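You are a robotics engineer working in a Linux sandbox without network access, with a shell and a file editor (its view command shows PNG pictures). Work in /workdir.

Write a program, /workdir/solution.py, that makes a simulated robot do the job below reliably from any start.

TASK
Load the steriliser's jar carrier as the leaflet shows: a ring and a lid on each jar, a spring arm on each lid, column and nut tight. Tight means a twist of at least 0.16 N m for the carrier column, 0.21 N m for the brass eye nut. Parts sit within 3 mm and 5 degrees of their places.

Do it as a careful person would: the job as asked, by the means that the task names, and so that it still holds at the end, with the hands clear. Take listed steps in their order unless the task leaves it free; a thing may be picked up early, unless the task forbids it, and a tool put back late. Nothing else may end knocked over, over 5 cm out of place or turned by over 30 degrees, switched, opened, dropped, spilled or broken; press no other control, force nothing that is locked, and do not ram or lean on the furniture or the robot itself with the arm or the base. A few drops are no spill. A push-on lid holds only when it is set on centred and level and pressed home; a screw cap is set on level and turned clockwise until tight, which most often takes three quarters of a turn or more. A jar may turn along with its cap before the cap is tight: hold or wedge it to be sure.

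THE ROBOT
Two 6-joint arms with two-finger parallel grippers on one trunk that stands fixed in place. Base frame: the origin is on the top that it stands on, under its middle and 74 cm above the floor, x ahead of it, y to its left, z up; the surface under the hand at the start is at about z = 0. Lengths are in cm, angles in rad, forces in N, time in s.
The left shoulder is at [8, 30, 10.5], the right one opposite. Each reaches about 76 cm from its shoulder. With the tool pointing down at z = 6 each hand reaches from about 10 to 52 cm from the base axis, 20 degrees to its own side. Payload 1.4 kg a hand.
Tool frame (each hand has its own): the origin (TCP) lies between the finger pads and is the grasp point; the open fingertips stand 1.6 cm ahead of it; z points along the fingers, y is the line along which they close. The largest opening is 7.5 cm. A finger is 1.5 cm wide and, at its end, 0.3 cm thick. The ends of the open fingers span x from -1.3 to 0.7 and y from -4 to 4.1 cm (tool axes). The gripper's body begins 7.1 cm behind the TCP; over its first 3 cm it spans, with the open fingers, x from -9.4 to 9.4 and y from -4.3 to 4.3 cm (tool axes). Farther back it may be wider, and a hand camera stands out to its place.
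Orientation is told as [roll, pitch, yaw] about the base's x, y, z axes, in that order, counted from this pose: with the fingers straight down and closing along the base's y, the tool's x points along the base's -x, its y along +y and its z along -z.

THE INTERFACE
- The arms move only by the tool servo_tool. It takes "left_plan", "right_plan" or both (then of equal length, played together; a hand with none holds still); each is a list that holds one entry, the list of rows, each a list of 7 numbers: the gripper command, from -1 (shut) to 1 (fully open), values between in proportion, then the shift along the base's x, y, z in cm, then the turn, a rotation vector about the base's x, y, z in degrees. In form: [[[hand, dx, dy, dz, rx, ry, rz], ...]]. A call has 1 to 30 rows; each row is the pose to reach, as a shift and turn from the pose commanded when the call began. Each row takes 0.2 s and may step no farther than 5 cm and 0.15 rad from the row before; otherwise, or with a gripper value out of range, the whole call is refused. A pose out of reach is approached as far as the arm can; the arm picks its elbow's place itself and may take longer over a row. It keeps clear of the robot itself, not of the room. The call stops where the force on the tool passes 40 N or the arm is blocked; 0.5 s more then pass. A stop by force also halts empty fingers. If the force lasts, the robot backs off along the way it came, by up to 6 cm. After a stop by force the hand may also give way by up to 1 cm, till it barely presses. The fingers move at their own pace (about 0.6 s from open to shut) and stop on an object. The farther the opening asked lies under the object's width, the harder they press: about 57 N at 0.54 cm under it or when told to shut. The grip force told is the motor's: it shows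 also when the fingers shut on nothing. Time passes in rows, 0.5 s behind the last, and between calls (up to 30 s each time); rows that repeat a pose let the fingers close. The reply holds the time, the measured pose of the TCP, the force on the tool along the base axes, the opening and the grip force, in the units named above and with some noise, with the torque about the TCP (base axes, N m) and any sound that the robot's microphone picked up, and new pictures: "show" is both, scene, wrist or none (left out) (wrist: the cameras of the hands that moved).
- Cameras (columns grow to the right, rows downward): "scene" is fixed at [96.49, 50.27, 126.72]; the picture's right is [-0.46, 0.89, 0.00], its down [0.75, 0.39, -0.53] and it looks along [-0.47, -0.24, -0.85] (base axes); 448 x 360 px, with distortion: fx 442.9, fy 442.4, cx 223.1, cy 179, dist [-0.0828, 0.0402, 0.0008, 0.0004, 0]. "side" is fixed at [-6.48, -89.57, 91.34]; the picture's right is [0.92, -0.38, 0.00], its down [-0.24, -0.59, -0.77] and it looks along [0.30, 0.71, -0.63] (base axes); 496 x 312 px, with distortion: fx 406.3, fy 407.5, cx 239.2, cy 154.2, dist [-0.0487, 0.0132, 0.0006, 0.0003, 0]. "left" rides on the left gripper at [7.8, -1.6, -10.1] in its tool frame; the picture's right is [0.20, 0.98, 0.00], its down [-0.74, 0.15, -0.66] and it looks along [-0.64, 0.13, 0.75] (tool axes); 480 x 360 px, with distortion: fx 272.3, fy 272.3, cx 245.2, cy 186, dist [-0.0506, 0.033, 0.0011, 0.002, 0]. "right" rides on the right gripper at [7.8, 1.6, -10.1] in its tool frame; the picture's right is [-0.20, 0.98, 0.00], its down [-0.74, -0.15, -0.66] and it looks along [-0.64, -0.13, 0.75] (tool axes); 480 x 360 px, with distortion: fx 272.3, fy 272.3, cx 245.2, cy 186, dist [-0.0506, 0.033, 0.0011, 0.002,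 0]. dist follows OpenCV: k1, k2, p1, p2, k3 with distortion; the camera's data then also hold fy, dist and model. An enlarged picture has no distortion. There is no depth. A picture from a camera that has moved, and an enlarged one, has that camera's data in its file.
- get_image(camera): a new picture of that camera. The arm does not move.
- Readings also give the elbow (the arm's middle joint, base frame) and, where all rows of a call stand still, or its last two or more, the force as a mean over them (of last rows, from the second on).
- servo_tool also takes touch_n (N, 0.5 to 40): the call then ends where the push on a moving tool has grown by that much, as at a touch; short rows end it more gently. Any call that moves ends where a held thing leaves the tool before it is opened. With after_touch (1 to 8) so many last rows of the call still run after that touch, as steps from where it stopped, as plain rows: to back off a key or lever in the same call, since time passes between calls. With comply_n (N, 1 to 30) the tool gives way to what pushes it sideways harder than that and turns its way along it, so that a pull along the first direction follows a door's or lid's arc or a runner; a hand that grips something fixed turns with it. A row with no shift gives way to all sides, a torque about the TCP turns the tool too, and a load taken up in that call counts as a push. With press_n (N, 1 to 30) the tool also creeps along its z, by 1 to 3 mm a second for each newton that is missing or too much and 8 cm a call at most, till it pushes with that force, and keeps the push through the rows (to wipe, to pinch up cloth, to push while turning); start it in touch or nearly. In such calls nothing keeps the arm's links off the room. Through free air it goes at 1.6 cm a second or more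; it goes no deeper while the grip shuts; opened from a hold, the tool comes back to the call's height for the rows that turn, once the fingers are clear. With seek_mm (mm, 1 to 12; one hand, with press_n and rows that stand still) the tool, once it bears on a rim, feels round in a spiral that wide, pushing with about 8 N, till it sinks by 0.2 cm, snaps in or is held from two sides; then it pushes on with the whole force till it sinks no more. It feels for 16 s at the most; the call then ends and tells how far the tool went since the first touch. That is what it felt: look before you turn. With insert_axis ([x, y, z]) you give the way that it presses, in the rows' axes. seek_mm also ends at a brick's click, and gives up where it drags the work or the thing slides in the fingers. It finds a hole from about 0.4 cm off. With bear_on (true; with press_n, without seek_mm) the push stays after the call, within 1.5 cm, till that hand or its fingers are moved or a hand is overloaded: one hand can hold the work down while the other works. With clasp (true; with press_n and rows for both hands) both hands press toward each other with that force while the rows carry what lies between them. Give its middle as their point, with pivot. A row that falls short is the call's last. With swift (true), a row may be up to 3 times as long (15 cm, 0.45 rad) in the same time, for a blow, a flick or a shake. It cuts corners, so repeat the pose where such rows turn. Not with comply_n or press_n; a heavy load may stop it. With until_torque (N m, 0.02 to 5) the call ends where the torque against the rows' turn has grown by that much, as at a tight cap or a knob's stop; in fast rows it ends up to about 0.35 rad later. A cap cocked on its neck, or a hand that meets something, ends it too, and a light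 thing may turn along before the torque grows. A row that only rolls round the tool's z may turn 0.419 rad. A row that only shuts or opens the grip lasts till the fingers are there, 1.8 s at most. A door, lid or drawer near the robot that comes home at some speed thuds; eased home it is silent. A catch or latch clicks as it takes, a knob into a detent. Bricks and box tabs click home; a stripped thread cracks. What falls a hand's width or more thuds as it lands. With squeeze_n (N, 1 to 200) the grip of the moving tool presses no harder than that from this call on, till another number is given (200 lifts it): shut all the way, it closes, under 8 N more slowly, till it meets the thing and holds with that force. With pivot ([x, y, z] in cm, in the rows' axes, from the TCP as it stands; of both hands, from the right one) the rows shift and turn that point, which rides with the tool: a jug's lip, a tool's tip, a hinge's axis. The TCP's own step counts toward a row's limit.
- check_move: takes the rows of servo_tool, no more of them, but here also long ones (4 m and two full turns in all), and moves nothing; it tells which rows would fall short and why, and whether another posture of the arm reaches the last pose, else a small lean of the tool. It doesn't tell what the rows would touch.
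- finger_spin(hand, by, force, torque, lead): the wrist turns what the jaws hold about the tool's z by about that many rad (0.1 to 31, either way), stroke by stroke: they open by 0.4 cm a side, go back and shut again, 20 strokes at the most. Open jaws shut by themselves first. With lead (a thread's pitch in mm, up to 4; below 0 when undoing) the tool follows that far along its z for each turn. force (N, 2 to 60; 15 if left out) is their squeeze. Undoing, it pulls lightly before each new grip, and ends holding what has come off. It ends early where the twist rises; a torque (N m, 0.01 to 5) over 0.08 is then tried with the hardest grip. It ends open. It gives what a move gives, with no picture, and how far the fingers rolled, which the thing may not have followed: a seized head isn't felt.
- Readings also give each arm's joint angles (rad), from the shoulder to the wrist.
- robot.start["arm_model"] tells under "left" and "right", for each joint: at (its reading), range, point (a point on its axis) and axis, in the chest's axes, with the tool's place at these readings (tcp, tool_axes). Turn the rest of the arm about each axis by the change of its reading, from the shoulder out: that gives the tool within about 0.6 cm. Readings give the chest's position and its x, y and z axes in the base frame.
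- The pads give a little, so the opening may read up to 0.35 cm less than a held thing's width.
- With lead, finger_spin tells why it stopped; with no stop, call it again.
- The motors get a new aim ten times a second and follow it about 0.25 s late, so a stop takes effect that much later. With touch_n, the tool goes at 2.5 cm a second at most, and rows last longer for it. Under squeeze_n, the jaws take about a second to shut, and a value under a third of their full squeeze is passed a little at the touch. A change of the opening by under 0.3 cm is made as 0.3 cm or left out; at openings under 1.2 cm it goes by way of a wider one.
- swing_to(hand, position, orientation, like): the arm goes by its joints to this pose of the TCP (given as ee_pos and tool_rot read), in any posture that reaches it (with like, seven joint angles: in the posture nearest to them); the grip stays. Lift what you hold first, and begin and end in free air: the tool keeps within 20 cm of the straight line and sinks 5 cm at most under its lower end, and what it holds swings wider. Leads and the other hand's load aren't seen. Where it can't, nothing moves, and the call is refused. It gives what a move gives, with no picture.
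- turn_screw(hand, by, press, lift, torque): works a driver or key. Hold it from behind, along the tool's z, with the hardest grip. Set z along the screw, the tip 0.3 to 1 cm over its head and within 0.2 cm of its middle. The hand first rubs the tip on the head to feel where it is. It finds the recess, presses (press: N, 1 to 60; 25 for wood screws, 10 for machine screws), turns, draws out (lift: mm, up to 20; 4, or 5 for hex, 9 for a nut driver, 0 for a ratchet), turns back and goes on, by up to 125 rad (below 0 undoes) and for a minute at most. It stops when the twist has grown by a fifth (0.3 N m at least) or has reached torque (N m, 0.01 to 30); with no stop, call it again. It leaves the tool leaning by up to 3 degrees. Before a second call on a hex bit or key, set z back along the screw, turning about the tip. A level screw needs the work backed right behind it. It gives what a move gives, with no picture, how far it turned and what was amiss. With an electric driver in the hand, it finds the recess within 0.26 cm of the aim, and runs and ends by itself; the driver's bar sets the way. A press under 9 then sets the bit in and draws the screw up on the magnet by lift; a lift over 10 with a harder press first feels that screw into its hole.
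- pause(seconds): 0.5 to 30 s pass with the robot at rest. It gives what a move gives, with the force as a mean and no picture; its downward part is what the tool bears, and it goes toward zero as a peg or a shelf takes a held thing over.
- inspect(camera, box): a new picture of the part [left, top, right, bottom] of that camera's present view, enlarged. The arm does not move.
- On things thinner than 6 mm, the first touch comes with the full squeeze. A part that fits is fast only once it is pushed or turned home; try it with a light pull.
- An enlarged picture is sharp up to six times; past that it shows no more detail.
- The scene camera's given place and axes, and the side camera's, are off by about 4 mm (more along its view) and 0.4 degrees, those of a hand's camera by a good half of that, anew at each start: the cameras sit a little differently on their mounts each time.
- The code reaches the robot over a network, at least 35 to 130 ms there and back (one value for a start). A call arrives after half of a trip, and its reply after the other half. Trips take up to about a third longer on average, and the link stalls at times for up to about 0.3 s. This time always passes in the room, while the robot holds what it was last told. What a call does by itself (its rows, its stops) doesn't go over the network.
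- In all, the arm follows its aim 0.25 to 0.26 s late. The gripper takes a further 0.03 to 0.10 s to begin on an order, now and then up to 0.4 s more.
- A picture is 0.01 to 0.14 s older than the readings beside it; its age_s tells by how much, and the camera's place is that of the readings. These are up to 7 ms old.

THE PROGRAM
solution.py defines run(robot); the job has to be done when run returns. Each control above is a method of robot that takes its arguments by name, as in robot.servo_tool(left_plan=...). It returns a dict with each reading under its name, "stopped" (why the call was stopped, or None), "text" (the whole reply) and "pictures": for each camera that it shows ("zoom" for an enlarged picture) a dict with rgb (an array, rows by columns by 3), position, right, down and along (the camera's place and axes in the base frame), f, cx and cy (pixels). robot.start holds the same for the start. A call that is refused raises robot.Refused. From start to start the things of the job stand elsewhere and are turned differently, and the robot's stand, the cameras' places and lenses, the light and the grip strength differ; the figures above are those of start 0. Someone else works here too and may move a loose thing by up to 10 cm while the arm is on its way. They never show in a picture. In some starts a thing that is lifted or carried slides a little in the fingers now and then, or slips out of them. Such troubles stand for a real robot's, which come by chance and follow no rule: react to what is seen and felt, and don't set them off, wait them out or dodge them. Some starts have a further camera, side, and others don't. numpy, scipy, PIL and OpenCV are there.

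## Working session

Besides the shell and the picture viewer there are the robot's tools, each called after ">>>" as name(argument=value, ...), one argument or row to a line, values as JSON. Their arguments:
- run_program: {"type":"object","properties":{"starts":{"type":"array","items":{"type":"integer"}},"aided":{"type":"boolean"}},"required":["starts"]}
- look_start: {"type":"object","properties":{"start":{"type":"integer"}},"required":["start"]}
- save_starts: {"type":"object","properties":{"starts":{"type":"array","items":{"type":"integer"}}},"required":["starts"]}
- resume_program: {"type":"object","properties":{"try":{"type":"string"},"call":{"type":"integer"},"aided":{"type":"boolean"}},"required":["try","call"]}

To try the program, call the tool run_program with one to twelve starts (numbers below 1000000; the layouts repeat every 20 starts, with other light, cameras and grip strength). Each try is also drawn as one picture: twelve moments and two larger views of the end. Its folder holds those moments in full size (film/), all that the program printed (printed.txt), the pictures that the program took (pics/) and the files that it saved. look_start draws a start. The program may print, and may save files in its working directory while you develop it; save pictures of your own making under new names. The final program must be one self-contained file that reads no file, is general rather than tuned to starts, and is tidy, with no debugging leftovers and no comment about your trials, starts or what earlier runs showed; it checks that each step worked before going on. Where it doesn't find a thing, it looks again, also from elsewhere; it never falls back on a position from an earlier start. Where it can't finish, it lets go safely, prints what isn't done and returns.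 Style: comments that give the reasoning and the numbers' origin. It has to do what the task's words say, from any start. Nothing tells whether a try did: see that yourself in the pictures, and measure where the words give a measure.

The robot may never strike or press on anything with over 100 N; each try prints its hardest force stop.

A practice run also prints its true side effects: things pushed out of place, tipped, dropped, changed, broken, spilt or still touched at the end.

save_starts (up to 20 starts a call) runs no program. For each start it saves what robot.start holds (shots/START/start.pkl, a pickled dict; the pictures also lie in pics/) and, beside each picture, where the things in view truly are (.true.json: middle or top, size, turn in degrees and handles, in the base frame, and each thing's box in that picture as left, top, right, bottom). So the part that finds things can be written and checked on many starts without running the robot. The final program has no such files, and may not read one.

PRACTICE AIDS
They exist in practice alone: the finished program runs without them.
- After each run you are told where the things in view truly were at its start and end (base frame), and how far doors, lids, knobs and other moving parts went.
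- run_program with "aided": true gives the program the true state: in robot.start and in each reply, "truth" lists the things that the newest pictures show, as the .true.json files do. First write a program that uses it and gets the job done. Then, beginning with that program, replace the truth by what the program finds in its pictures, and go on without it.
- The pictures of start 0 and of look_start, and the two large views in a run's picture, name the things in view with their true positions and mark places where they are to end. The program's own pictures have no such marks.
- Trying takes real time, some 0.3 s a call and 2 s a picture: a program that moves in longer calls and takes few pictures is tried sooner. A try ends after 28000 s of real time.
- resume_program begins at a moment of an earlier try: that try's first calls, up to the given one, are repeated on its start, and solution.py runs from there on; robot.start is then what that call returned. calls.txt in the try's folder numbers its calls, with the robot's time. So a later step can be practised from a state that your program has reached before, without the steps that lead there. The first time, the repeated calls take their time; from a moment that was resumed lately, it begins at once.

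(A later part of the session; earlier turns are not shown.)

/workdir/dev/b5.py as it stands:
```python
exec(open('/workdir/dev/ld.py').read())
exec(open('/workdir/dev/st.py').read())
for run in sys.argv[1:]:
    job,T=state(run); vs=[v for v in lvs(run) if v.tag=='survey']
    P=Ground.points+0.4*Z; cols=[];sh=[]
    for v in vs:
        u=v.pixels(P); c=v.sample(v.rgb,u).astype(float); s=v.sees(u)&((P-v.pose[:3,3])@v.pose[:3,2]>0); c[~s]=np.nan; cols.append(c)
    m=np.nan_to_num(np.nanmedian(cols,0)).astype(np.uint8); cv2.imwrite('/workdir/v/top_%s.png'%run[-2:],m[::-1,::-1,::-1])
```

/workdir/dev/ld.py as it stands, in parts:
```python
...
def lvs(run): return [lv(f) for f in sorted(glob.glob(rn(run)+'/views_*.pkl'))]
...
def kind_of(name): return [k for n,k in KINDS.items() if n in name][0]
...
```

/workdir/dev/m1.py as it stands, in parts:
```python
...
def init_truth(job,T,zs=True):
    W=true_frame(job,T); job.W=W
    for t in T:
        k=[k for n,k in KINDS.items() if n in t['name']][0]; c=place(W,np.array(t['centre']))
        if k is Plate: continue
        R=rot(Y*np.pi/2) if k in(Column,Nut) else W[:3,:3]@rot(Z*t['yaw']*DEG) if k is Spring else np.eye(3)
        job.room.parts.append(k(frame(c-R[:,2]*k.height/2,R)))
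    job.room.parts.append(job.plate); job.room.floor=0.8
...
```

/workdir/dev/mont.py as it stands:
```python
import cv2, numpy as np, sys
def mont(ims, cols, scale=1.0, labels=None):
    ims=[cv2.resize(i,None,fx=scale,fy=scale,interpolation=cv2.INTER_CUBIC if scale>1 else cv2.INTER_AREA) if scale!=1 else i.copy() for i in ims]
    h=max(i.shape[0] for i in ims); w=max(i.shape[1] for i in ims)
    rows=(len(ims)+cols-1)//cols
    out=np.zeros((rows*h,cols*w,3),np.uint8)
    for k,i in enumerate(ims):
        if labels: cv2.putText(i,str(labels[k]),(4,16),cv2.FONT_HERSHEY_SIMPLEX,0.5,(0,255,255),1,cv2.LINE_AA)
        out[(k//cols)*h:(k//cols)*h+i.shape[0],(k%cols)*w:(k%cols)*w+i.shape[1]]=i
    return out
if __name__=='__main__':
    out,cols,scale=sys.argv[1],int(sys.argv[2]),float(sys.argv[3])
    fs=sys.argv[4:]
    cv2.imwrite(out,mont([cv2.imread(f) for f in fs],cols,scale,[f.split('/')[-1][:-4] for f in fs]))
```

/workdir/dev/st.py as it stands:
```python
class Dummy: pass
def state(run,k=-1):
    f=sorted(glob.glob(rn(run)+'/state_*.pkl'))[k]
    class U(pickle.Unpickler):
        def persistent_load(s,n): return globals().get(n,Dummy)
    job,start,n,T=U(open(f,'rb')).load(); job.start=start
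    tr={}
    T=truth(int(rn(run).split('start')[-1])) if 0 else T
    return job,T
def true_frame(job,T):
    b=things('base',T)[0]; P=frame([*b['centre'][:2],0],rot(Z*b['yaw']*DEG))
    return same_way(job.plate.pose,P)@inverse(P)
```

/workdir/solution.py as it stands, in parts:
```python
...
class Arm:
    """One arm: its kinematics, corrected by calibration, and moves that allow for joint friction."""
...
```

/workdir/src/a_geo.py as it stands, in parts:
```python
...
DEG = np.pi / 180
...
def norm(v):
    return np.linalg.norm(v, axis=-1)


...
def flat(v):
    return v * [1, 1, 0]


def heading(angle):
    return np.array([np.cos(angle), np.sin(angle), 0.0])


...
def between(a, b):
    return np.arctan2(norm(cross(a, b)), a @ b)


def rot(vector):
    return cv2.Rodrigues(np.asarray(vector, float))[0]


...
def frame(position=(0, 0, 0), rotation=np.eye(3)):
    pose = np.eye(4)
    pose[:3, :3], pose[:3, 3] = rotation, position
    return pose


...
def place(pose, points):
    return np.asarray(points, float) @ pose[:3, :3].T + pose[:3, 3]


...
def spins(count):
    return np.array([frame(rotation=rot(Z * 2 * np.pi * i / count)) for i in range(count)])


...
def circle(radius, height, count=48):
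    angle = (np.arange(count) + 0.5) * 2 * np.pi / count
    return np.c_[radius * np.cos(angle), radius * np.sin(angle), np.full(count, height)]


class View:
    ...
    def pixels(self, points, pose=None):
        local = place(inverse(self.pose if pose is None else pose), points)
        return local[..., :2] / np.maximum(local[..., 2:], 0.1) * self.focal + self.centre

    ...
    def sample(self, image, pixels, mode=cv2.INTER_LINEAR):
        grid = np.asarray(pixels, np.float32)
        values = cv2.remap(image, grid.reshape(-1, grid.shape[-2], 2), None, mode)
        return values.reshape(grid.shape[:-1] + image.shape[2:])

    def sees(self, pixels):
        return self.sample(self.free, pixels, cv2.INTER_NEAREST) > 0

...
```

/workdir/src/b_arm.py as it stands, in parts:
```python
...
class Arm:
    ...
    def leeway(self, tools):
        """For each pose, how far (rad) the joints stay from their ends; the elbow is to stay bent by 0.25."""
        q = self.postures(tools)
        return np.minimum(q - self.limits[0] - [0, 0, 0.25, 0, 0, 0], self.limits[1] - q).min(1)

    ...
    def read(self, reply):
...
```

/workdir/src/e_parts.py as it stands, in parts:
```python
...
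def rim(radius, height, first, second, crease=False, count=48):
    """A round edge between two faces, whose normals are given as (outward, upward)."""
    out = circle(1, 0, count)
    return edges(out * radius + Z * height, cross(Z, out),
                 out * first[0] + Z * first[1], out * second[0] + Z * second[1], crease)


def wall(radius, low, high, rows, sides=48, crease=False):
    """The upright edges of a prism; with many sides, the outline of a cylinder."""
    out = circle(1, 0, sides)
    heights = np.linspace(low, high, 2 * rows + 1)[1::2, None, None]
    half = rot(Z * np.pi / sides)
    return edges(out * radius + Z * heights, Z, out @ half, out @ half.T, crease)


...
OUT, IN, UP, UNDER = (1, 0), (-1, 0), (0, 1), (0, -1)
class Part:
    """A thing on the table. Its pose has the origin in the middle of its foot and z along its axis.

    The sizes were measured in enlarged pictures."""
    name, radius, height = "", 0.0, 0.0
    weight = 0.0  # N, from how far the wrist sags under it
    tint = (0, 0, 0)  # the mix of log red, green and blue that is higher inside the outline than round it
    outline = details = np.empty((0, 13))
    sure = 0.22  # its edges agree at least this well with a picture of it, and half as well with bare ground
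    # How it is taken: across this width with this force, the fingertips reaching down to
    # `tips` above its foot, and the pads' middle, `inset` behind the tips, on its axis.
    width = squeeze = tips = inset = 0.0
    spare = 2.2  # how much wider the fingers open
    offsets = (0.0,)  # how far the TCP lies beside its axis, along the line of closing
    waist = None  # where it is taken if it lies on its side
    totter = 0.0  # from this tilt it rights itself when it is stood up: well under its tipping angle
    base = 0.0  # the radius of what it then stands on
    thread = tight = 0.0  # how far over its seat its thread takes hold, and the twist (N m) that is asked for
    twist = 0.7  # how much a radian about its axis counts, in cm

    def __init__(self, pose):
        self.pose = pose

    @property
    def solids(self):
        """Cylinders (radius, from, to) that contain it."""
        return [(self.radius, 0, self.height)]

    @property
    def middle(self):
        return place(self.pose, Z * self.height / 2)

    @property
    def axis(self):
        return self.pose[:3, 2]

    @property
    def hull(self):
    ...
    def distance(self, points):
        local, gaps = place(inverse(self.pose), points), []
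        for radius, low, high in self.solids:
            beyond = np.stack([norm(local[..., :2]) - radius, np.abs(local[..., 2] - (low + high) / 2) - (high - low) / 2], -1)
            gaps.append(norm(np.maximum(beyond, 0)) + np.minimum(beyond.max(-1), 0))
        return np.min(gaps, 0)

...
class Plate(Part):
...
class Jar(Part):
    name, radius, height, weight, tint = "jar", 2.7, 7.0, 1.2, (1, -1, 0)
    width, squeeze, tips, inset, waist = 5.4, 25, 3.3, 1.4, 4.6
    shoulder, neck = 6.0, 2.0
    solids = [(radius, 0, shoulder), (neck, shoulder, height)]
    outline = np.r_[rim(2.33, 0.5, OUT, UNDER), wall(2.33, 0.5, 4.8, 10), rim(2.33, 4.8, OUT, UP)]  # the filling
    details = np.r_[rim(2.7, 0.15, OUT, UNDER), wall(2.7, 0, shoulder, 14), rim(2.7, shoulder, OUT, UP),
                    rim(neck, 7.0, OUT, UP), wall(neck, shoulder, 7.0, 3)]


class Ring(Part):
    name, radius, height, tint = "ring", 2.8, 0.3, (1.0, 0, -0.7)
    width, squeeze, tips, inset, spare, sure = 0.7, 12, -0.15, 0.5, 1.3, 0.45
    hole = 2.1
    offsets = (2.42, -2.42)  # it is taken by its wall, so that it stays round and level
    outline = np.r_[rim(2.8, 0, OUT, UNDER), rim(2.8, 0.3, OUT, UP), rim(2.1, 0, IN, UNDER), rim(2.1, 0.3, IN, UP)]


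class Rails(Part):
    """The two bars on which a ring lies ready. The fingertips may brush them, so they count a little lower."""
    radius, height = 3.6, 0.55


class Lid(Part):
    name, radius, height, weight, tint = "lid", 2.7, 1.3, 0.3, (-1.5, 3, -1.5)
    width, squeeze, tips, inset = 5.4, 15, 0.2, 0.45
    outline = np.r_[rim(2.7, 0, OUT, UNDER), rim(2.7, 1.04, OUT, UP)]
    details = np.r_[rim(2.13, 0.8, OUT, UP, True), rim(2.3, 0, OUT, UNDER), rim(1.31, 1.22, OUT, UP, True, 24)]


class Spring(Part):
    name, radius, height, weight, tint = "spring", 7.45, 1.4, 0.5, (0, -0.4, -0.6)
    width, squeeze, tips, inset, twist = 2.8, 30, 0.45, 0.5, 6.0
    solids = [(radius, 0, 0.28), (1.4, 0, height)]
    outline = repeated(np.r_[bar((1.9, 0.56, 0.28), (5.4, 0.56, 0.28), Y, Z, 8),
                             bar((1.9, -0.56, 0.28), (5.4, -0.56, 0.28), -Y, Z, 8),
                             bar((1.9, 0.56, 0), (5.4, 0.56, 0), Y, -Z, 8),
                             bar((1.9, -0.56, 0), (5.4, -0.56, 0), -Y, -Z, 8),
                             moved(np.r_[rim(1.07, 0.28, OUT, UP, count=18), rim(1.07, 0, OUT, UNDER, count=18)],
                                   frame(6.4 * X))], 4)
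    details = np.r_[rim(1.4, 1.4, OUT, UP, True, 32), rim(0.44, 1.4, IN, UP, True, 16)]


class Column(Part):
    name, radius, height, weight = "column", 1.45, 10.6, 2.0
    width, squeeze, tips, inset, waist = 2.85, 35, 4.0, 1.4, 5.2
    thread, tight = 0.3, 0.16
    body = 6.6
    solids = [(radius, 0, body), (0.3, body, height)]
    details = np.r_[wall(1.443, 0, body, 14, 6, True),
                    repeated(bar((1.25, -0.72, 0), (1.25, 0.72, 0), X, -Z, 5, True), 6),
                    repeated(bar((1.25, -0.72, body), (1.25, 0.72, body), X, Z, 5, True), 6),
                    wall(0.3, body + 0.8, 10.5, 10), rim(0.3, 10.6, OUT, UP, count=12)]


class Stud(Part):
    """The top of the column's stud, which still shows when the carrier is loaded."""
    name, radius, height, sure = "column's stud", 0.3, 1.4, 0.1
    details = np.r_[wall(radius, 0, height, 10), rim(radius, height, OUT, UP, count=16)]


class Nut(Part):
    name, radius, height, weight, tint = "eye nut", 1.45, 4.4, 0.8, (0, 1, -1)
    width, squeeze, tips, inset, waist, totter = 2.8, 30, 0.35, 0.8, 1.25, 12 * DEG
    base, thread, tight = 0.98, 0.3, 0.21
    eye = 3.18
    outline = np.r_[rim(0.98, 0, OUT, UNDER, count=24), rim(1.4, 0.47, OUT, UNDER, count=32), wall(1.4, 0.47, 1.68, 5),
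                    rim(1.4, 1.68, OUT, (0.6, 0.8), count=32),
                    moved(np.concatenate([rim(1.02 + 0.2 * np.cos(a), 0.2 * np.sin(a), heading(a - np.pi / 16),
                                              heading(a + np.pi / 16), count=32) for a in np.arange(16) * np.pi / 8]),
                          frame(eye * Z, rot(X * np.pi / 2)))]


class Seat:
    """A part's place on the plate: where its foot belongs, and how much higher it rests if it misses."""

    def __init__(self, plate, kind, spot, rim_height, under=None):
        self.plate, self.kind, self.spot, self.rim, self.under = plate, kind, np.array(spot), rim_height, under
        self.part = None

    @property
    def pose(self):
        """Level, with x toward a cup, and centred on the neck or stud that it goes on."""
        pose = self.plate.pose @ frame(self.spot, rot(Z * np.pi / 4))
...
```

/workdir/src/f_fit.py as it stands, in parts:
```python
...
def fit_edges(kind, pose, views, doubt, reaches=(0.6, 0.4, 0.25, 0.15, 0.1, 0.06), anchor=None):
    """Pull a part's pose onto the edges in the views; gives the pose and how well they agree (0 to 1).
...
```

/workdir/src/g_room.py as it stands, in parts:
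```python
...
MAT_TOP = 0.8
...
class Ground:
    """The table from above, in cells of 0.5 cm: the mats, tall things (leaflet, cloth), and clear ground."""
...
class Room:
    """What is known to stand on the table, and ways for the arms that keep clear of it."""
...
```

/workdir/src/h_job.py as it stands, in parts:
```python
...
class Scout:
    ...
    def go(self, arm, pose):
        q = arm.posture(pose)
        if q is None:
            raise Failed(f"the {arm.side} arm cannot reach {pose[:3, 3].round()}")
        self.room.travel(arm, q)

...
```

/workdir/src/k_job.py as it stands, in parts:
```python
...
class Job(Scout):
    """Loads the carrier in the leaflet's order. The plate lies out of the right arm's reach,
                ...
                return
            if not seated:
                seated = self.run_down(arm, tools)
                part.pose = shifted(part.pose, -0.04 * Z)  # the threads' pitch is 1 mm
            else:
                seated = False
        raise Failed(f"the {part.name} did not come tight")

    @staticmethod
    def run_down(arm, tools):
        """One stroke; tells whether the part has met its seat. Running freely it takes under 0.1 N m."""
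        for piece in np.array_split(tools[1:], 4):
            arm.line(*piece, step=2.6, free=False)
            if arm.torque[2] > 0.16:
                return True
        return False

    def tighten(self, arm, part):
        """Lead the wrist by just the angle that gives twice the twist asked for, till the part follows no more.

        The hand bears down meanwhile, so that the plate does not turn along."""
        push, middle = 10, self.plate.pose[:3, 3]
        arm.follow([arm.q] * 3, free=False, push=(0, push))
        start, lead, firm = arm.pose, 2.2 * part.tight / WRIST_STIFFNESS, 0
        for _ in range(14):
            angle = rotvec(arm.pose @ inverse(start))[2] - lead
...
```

View /workdir/v/m.png

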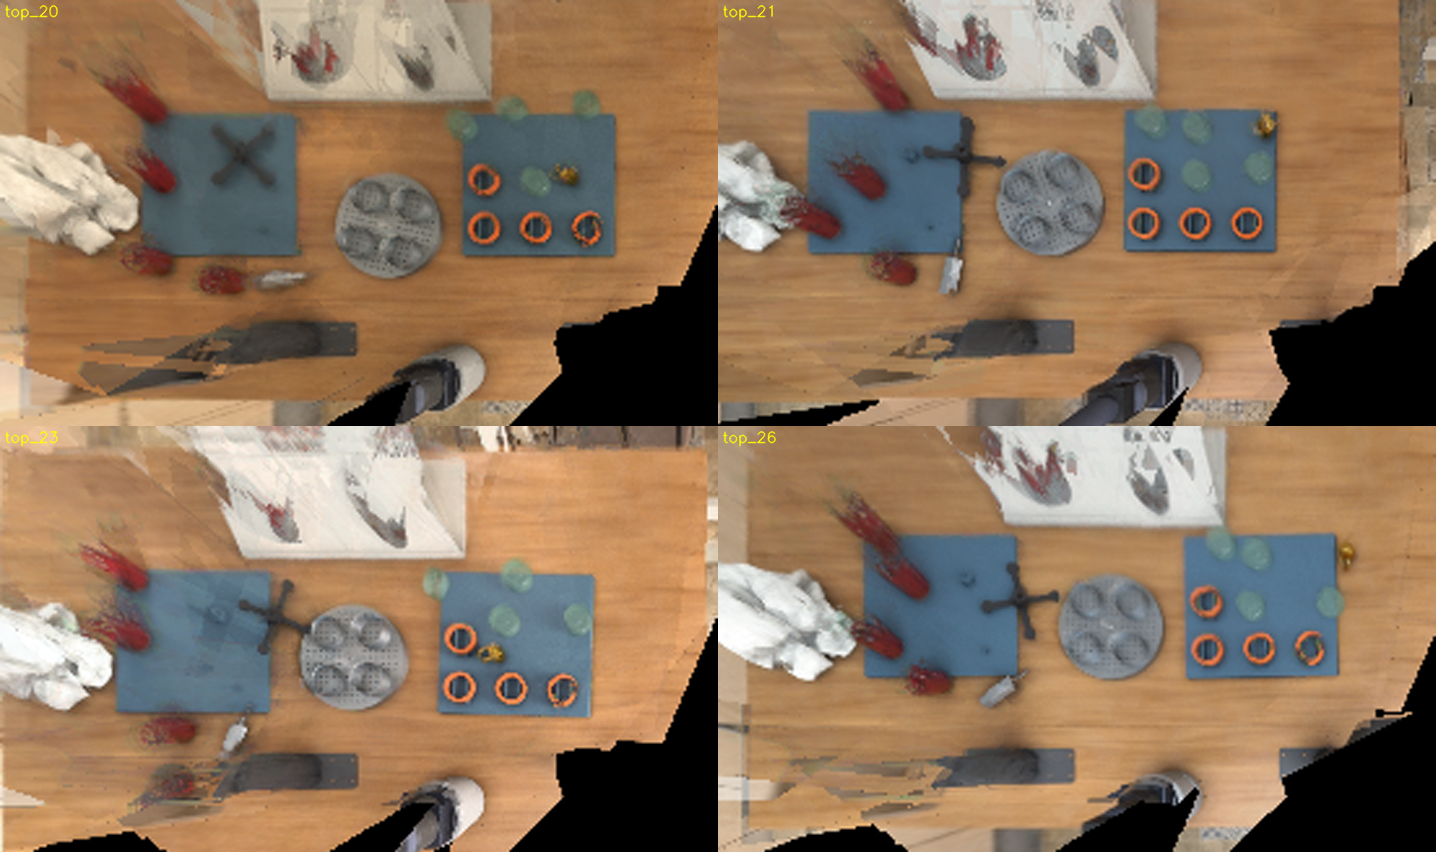

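```bash
cd /workdir
git add -A src dev >/dev/null 2>&1; git -c user.name=a -c user.email=a@b commit -qm wip
cat > dev/b6.py <<'E'
exec(open('/workdir/dev/ld.py').read())
exec(open('/workdir/dev/st.py').read())
np.set_printoptions(precision=2,linewidth=250)
def ch(c): 
    l=np.log(c.astype(float)+6); return np.stack([l[...,0]-l[...,1],l[...,1]-l[...,2],l.mean(-1)],-1)
for run in sys.argv[1:]:
    job,T=state(run); V=lvs(run); W=true_frame(job,T); print(run)
    for side in ('left','right'):
        cal=[v for v in V if v.tag=='cal' and v.side==side][-8:]; vs=[v for v in V if v.tag=='survey' and v.side==side]
        def col(views,P):
            o=[]
            for v in views:
                u=v.pixels(P); s=v.sees(u); o.append(ch(v.sample(v.rgb,u)[s]))
            return np.concatenate(o)
        P=job.plate.pose; pl=place(P,np.concatenate([circle(r,.8) for r in (2,4,6,8,9.5)]))
        w=np.median(col(vs,pl),0); out={'tab':np.array([[x,y,0] for x in (12,14,16) for y in range(-20,15,2)],float)}
        for t in T:
            k=kind_of(t['name']); c=place(W,np.array(t['centre']))
            if (c[1]>20)!=(side=='left') or k is Plate: continue
            p=c+{Ring:circle(2.45,.1),Lid:circle(1.5,.2),Jar:circle(1.,-.8),Nut:circle(.7,0),Spring:circle(1.,0),Column:circle(.3,0)}[k]
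            out.setdefault(k.__name__+('T' if k is Lid and c[2]<1.35 else ''),[]).extend(p)
            if k is Ring: out.setdefault('mat',[]).extend(c+circle(4.3,-1))
        print(' ',side,'plate',w,'cal',np.median(col(cal,pl),0))
        print('    ',' | '.join('%s %s'%(k,str(np.percentile(col(vs,np.array(p))-w,[20,80],axis=0).T.ravel())) for k,p in out.items()))
E
python3 -W ignore dev/b6.py 030_start20 030_start21 030_start23 030_start26
```

```text
030_start20
  left plate [0.04 0.08 4.97] cal [0.04 0.08 4.69]
     tab [ 0.27  0.33  0.35  0.39 -0.28 -0.05] | Jar [ 0.6   1.15 -0.03  0.09 -0.99 -0.75] | Spring [ 0.01  0.05 -0.03  0.01 -1.14 -0.74] | Column [-0.    0.03 -0.    0.02  0.05  0.17]
  right plate [0.02 0.07 4.71] cal [0.02 0.07 4.57]
     tab [ 0.32  0.35  0.38  0.42 -0.05  0.08] | Ring [ 0.6   0.76  0.39  0.74 -0.1   0.03] | mat [-0.23 -0.19 -0.15 -0.12 -0.32 -0.15] | Lid [-0.22 -0.06  0.06  0.2  -0.13  0.01] | LidT [-0.13 -0.03  0.19  0.24 -0.12  0.  ] | Nut [ 0.02  0.28  0.18  0.91 -0.52 -0.03]
030_start21
  left plate [-0.05 -0.03  4.94] cal [-0.06 -0.04  4.8 ]
     tab [ 0.27  0.3   0.31  0.33 -0.02  0.05] | Jar [ 0.78  1.06 -0.02  0.08 -0.92 -0.7 ] | Spring [ 0.02  0.07 -0.04  0.   -1.22 -0.76] | Column [0.02 0.04 0.01 0.03 0.12 0.5 ]
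  right plate [-0.02 -0.02  4.77] cal [-0.01 -0.02  4.68]
     tab [0.3  0.33 0.38 0.42 0.04 0.15] | Ring [ 0.51  0.71  0.35  0.71 -0.06  0.1 ] | mat [-0.24 -0.22 -0.15 -0.14 -0.2  -0.09] | Lid [-0.23 -0.16  0.05  0.09 -0.06  0.04] | Nut [ 0.09  0.31  0.25  0.92 -0.59  0.14]
030_start23
  left plate [-0.02 -0.01  4.95] cal [-0.03 -0.02  4.96]
     tab [ 0.27  0.29  0.3   0.32 -0.14 -0.06] | Jar [ 0.66  1.17 -0.09  0.05 -0.8  -0.48] | Spring [ 0.04  0.08 -0.02  0.01 -1.05 -0.66] | Column [ 0.01  0.02 -0.    0.02  0.26  0.42]
  right plate [0.02 0.02 5.03] cal [0.03 0.02 4.91]
     tab [ 0.28  0.31  0.33  0.38 -0.21 -0.07] | Ring [ 0.46  0.57  0.34  0.54 -0.11 -0.01] | mat [-0.24 -0.18 -0.16 -0.14 -0.4  -0.21] | Lid [-0.24 -0.2   0.03  0.08 -0.14 -0.02] | LidT [-0.11 -0.03  0.11  0.17 -0.13  0.08] | Nut [-0.09  0.27 -0.06  0.89 -0.81 -0.06]
030_start26
  left plate [-0.04 -0.03  5.  ] cal [-0.06 -0.05  4.84]
     tab [0.24 0.27 0.29 0.31 0.05 0.16] | Jar [ 0.65  1.07 -0.11  0.1  -1.01 -0.8 ] | Spring [ 0.02  0.06 -0.03  0.   -0.94 -0.73] | Column [-0.02  0.04 -0.02  0.04  0.01  0.17]
  right plate [-0.05 -0.04  4.87] cal [-0.05 -0.05  4.75]
     tab [0.3  0.33 0.36 0.42 0.07 0.17] | Ring [ 0.55  0.67  0.37  0.65 -0.02  0.08] | mat [-0.26 -0.22 -0.17 -0.15 -0.19 -0.08] | Lid [-0.24 -0.18  0.03  0.07 -0.07  0.05] | Nut [ 0.29  0.52  0.62  1.38 -0.89 -0.2 ]bash: git: command not found
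```

```bash
cd /workdir; mkdir -p bak; cp -r src bak/src1; python3 - <<'E'
s=open('src/e_parts.py').read()
s=s.replace('''    sure = 0.22''','''    count, level = 1, 0.0  # how many there are, and how high over the table their colour shows best
    sure = 0.22''')
s=s.replace('''    @property
    def lies(self):''','''    @classmethod
    def covers(cls, x, y):
        """Its shape from above."""
        return np.hypot(x, y) < cls.radius - 0.2

    @classmethod
    def attitudes(cls):
        """How it may stand: level, or with one side on the edge of a mat; or it lies."""
        tilts = [(0, 1), (14, 6)] + [(90, 12)] * (cls.waist is not None)
        return [rot(heading(2 * np.pi * i / count) * tilt * DEG) for tilt, count in tilts for i in range(count)]

    @property
    def lies(self):''')
s=s.replace('''    details = np.r_[rim(2.7, 0.15, OUT, UNDER), wall(2.7, 0, shoulder, 14), rim(2.7, shoulder, OUT, UP),
                    rim(neck, 7.0, OUT, UP), wall(neck, shoulder, 7.0, 3)]
''','''    details = np.r_[rim(2.7, 0.15, OUT, UNDER), wall(2.7, 0, shoulder, 14), rim(2.7, shoulder, OUT, UP),
                    rim(neck, 7.0, OUT, UP), wall(neck, shoulder, 7.0, 3)]
    count, level = 4, 3.3

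    @staticmethod
    def coloured(red, yellow, light):
        return red - yellow > 0.35
''')
s=s.replace('''rim(2.1, 0.3, IN, UP)]
''','''rim(2.1, 0.3, IN, UP)]
    count, level = 4, 1.8

    @staticmethod
    def coloured(red, yellow, light):
        return (red > 0.44) & (yellow > 0.3) & (yellow - red < 0.2)

    @classmethod
    def covers(cls, x, y):
        return np.abs(np.hypot(x, y) - 2.45) < 0.35
''')
s=s.replace('''rim(1.31, 1.22, OUT, UP, True, 24)]
''','''rim(1.31, 1.22, OUT, UP, True, 24)]
    count, level = 4, 1.5

    @staticmethod
    def coloured(red, yellow, light):
        return (yellow - red > 0.16) & (red < 0.08)
''')
s=s.replace('''rim(0.44, 1.4, IN, UP, True, 16)]
''','''rim(0.44, 1.4, IN, UP, True, 16)]
    level = 1.3

    @staticmethod
    def coloured(red, yellow, light):
        return (np.hypot(red - 0.04, yellow) < 0.14) & (light < -0.4)

    @classmethod
    def covers(cls, x, y):
        return (np.minimum(np.abs(x), np.abs(y)) < 0.7) & (np.hypot(x, y) < cls.radius)

    @classmethod
    def attitudes(cls):
        return [rot(Z * angle * DEG) for angle in range(0, 90, 9)]
''')
s=s.replace('''rim(0.3, 10.6, OUT, UP, count=12)]
''','''rim(0.3, 10.6, OUT, UP, count=12)]
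    level = 1.9

    @staticmethod
    def coloured(red, yellow, light):
        return (np.hypot(red - 0.02, yellow - 0.02) < 0.12) & (light > -0.7)

    @classmethod
    def covers(cls, x, y):
        return (np.abs(x) < cls.body / 2) & (np.abs(y) < 1.25)

    @classmethod
    def attitudes(cls):
        return [rot(Z * angle * DEG) @ rot(Y * np.pi / 2) @ rot(Z * spin * DEG)
                for angle in range(0, 360, 15) for spin in (0, 30)] + [np.eye(3), rot(Z * 30 * DEG)]
''')
s=s.replace('''                          frame(eye * Z, rot(X * np.pi / 2)))]
''','''                          frame(eye * Z, rot(X * np.pi / 2)))]
    level = 1.8

    @staticmethod
    def coloured(red, yellow, light):
        return (yellow > 0.55) & (yellow - red > 0.2)

    @classmethod
    def attitudes(cls):
        return ([rot(Z * angle * DEG) @ rot(Y * np.pi / 2) @ rot(Z * spin * DEG)
                 for angle in range(0, 360, 20) for spin in (0, 45, 90, 135)]
                + [rot(Z * angle * DEG) for angle in range(0, 180, 30)])
''')
s=s.replace('''    @classmethod
    def covers(cls, x, y):
        """Its shape from above."""''','''    @staticmethod
    def coloured(red, yellow, light):
        """Whether pixels have its colour, given as log(R / G), log(G / B) and log brightness, against the plate's grey.

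        The limits lie halfway to the colours of the table (0.3, 0.35) and of the mats (-0.22, -0.15)."""
        raise NotImplementedError

    @classmethod
    def covers(cls, x, y):
        """Its shape from above."""''')
s=s.replace('''    @property
    def axis(self):''','''    @property
    def bulk(self):
        """The middle of its main body."""
        return place(self.pose, Z * np.mean(self.solids[0][1:]))

    @property
    def axis(self):''')
open('src/e_parts.py','w').write(s)
E
cat > src/i_find.py <<'E'


# ---------------------------------------------------------------- finding things

KINDS = (Ring, Lid, Nut, Jar, Spring, Column)


def hues(rgb):
    level = np.log(rgb.astype(np.float32) + 6)
    return np.stack([level[..., 0] - level[..., 1], level[..., 1] - level[..., 2], level.mean(-1)], -1)


def share(views, test, height, unless=None):
    """For each cell of the table, at a height, the share of the views that show a colour there, and their weight."""
    points, total, weight = Ground.points + height * Z, 0, 0
    for view in views:
        colours = np.moveaxis(hues(cv2.GaussianBlur(view.rgb, (0, 0), 0.7)) - view.grey, -1, 0)
        pixels, sight = view.pixels(points), view.pose[:3, 3] - points
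        counts = view.sees(pixels) * (sight @ view.pose[:3, 2] < 0) * (30 / norm(sight)) ** 2
        if unless is not None:
            counts = counts * (1 - view.sample(unless(*colours).astype(np.float32), pixels))
        total, weight = total + counts * view.sample(test(*colours).astype(np.float32), pixels), weight + counts
    return total / (weight + 0.05), weight


def disc(radius):
    return cv2.getStructuringElement(cv2.MORPH_ELLIPSE, (2 * round(radius / Ground.step) + 1,) * 2)


def map_ground(views, plate, feet):
    """The mats are the large blue patches; tall is what is large and neither table nor mat in nearly all views."""
    points = Ground.points
    on_plate = norm(flat(points - plate.middle)) < Plate.radius + 1
    blue = lambda red, yellow, light: (red < -0.1) & (yellow < -0.06)
    wood = lambda red, yellow, light: (red > 0.15) & (yellow > 0.2)
    patches = ((share(views, blue, MAT_TOP, Jar.coloured)[0] > 0.45) & ~on_plate).astype(np.uint8)
    patches = cv2.morphologyEx(cv2.morphologyEx(patches, cv2.MORPH_OPEN, disc(1)), cv2.MORPH_CLOSE, disc(1.5))
    mats = np.zeros_like(patches)
    for outline in cv2.findContours(patches, cv2.RETR_EXTERNAL, cv2.CHAIN_APPROX_NONE)[0]:
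        if cv2.contourArea(outline) * Ground.step ** 2 > 150:
            cv2.fillConvexPoly(mats, (16 * cv2.boxPoints(cv2.minAreaRect(outline))).round().astype(np.int32), 1, shift=4)
    table, weight = share(views, wood, 0, Jar.coloured)
    by_robot = (points[..., 0] < 11) & (np.min([np.abs(points[..., 1] - y) for y in (0, *feet[:, 1])], 0) < 13)
    clear = ((table > 0.5) | (mats > 0) | on_plate) & ~by_robot
    other = ((table < 0.2) & (weight > 0.2) & ~clear & (points[..., 0] > 11)).astype(np.uint8)
    tall = cv2.morphologyEx(cv2.morphologyEx(other, cv2.MORPH_CLOSE, disc(1.5)), cv2.MORPH_OPEN, disc(4)) > 0
    # Small things on the table are parts, which are kept track of by themselves.
    clear = cv2.morphologyEx(clear.astype(np.uint8), cv2.MORPH_CLOSE, disc(4)) > 0
    return Ground(mats > 0, tall, clear & ~tall)


def candidates(kind, views, heights, allowed):
    """Places where the views show a patch of a part's colour and shape, the best first."""
    side = np.arange(-10, 10.1, Ground.step)
    offsets = np.stack(np.broadcast_arrays(side[:, None], side, 0), -1)
    shapes = {}
    for spin in spins(24)[:12]:
        inside = kind.covers(*np.moveaxis(place(spin, offsets)[..., :2], -1, 0)).astype(np.uint8)
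        around = cv2.dilate(inside, disc(2)) - cv2.dilate(inside, disc(1))
        shapes[inside.tobytes()] = inside / inside.sum() - 0.7 * around / around.sum()
    fits = []
    for height in heights:
        colour = share(views, kind.coloured, height)[0]
        fits.append(np.max([cv2.filter2D(colour, -1, shape) for shape in shapes.values()], 0) * allowed)
    best, found = np.max(fits, 0), []
    while best.max() > 0.15 and len(found) < kind.count + 3:
        cell = np.unravel_index(best.argmax(), best.shape)
        found.append((best[cell], Ground.points[cell] + Z * heights[np.argmax([fit[cell] for fit in fits])]))
        best[norm(Ground.points - Ground.points[cell]) < 3.5] = 0
    return found


def best_fit(kind, poses, views, doubt):
    """Fit a part from each of these poses, roughly; then the likeliest three in earnest."""
    if len(poses) > 3:
        rough = [fit_edges(kind, pose, views, doubt, (0.9, 0.6, 0.35, 0.2)) for pose in poses]
        poses = [pose for pose, _ in sorted(rough, key=lambda fit: -fit[1])[:3]]
    return max((fit_edges(kind, pose, views, doubt) for pose in poses), key=lambda fit: fit[1])


def identify(kind, point, views):
    """The pose of a part whose main body lies about at a point, and how well it agrees with the views."""
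    def worth(view):
        shown = view.sees(view.pixels(point + circle(kind.radius + 0.5, 0, 12))).mean()
        return (shown ** 3 * view.focal[0] / norm(view.pose[:3, 3] - point)
                * ((point - view.pose[:3, 3]) @ view.pose[:3, 2] > 0))

    bulk = kind(np.eye(4)).bulk
    poses = [frame(point - rotation @ bulk, rotation) for rotation in kind.attitudes()]
    return best_fit(kind, poses, sorted(views, key=worth)[-3:], [0.7] * 3 + [0.15] * 3)


def detect(kind, views, room, wanted, heights):
    """Up to so many parts of a kind that the views show and the room doesn't know of yet."""
    ground = room.ground
    # The leaflet has pictures of the parts, and the robot's own foot plates are grey.
    allowed = (ground.to_tall > -1.5) & (ground.to_clear < 1)
    found = []
    for strength, point in candidates(kind, views, heights, allowed):
        if all(part.distance(point) > 0.3 or not isinstance(part, kind) for part in room.parts):
            pose, score = identify(kind, point, views)
            if score > 0.75 * kind.sure:
                found.append((score + strength / 2, kind(pose)))
    parts = []
    for _, part in sorted(found, key=lambda each: -each[0]):
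        if len(parts) < wanted and all(norm(part.bulk - other.bulk) > 2.5 + 2 * (kind is Jar)
                                       for other in parts + room.parts if isinstance(other, kind)):
            parts.append(part)
    return parts
E
cat > dev/b7.py <<'E'
exec(open('/workdir/dev/ld.py').read())
exec(open('/workdir/dev/st.py').read())
import time
def setup(run):
    job,T=state(run); V=lvs(run); W=true_frame(job,T); vs=[v for v in V if v.tag=='survey']
    for side in ('left','right'):
        cal=[v for v in V if v.tag=='cal' and v.side==side][-8:]; pl=place(job.plate.pose,np.concatenate([circle(r,.8) for r in (2,4,6,8,9.5)]))
        g=np.median(np.concatenate([hues(v.sample(v.rgb,v.pixels(pl)))[v.sees(v.pixels(pl))] for v in cal]),0)
        for v in vs:
            if v.side==side: v.grey=g
    return job,T,W,vs
def check(run,verbose=False):
    job,T,W,vs=setup(run); t0=time.time(); room=Room((job.left,job.right)); room.ground=G=map_ground(vs,job.plate,np.array([job.left.foot,job.right.foot])); room.parts=[job.plate]
    im=np.zeros(G.to_mat.shape+(3,),np.uint8); im[G.to_clear<0]=(60,110,160); im[G.to_mat<0]=(160,110,60); im[G.to_tall<0]=255
    out=run[4:]
    for k in KINDS_:
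        ps=detect(k,vs,room,k.count,[k.level]); room.parts+=ps; out+=' %s'%k.__name__[:3]
        for t in [t for t in T if kind_of(t['name']) is k]:
            c=place(W,np.array(t['centre'])); p=min(ps,key=lambda p:norm(p.middle-c),default=None)
            if p is None or norm(p.middle-c)>1.5: out+=' MISS(%.0f,%.0f)'%tuple(c[:2]); continue
            out+=' %.0f/%.0f'%(10*norm(p.middle-c),abs(between(p.axis,Z)/DEG-t['tilt']))
        for p in ps:
            for q in place(p.pose,p.hull): cv2.circle(im,tuple(((q[:2]-G.points[0,0,:2])/.5).round().astype(int)[::-1]),0,(0,255,0))
    cv2.imwrite('/workdir/v/map_%s.png'%run[-2:],im[::-1,::-1]); print(out,'%.0fs'%(time.time()-t0),flush=True); return job,room
KINDS_=(Ring,Lid,Nut,Jar,Spring,Column)
if __name__=='__main__':
    for run in sys.argv[1:]: check(run)
E
sed -i 's/^KINDS={/KNAMES={/; s/in KINDS.items()/in KNAMES.items()/' dev/ld.py dev/hook.py dev/m1.py; export OMP_NUM_THREADS=1 OPENBLAS_NUM_THREADS=1; (python3 -W ignore dev/b7.py 030_start20 030_start21 & python3 -W ignore dev/b7.py 030_start23 030_start26; wait); python3 dev/mont.py v/m.png 2 2 v/map_2[0136].png
```

```text
start23 Rin 3/2 2/2 1/1 3/1 Lid 1/2 5/3 12/0 1/2 Nut 5/1 Jar 4/2 3/6 4/7 5/6 Spr 2/1 Col 1/1 12s
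start20 Rin 4/1 2/1 2/1 2/2 Lid 2/3 1/0 5/2 4/1 Nut 3/5 Jar 2/3 4/0 3/7 MISS(49,57) Spr 3/0 Col 4/2 12s
start21 Rin 1/1 4/0 3/1 11/0 Lid 5/1 6/1 3/3 5/10 Nut 1/1 Jar 6/2 6/2 4/6 12/7 Spr 6/0 Col 5/0 11s
start26 Rin 2/1 4/1 1/1 4/2 Lid 3/2 6/3 5/2 4/4 Nut 4/1 Jar 4/3 2/1 5/7 11/5 Spr 4/0 Col 2/2 13s
```

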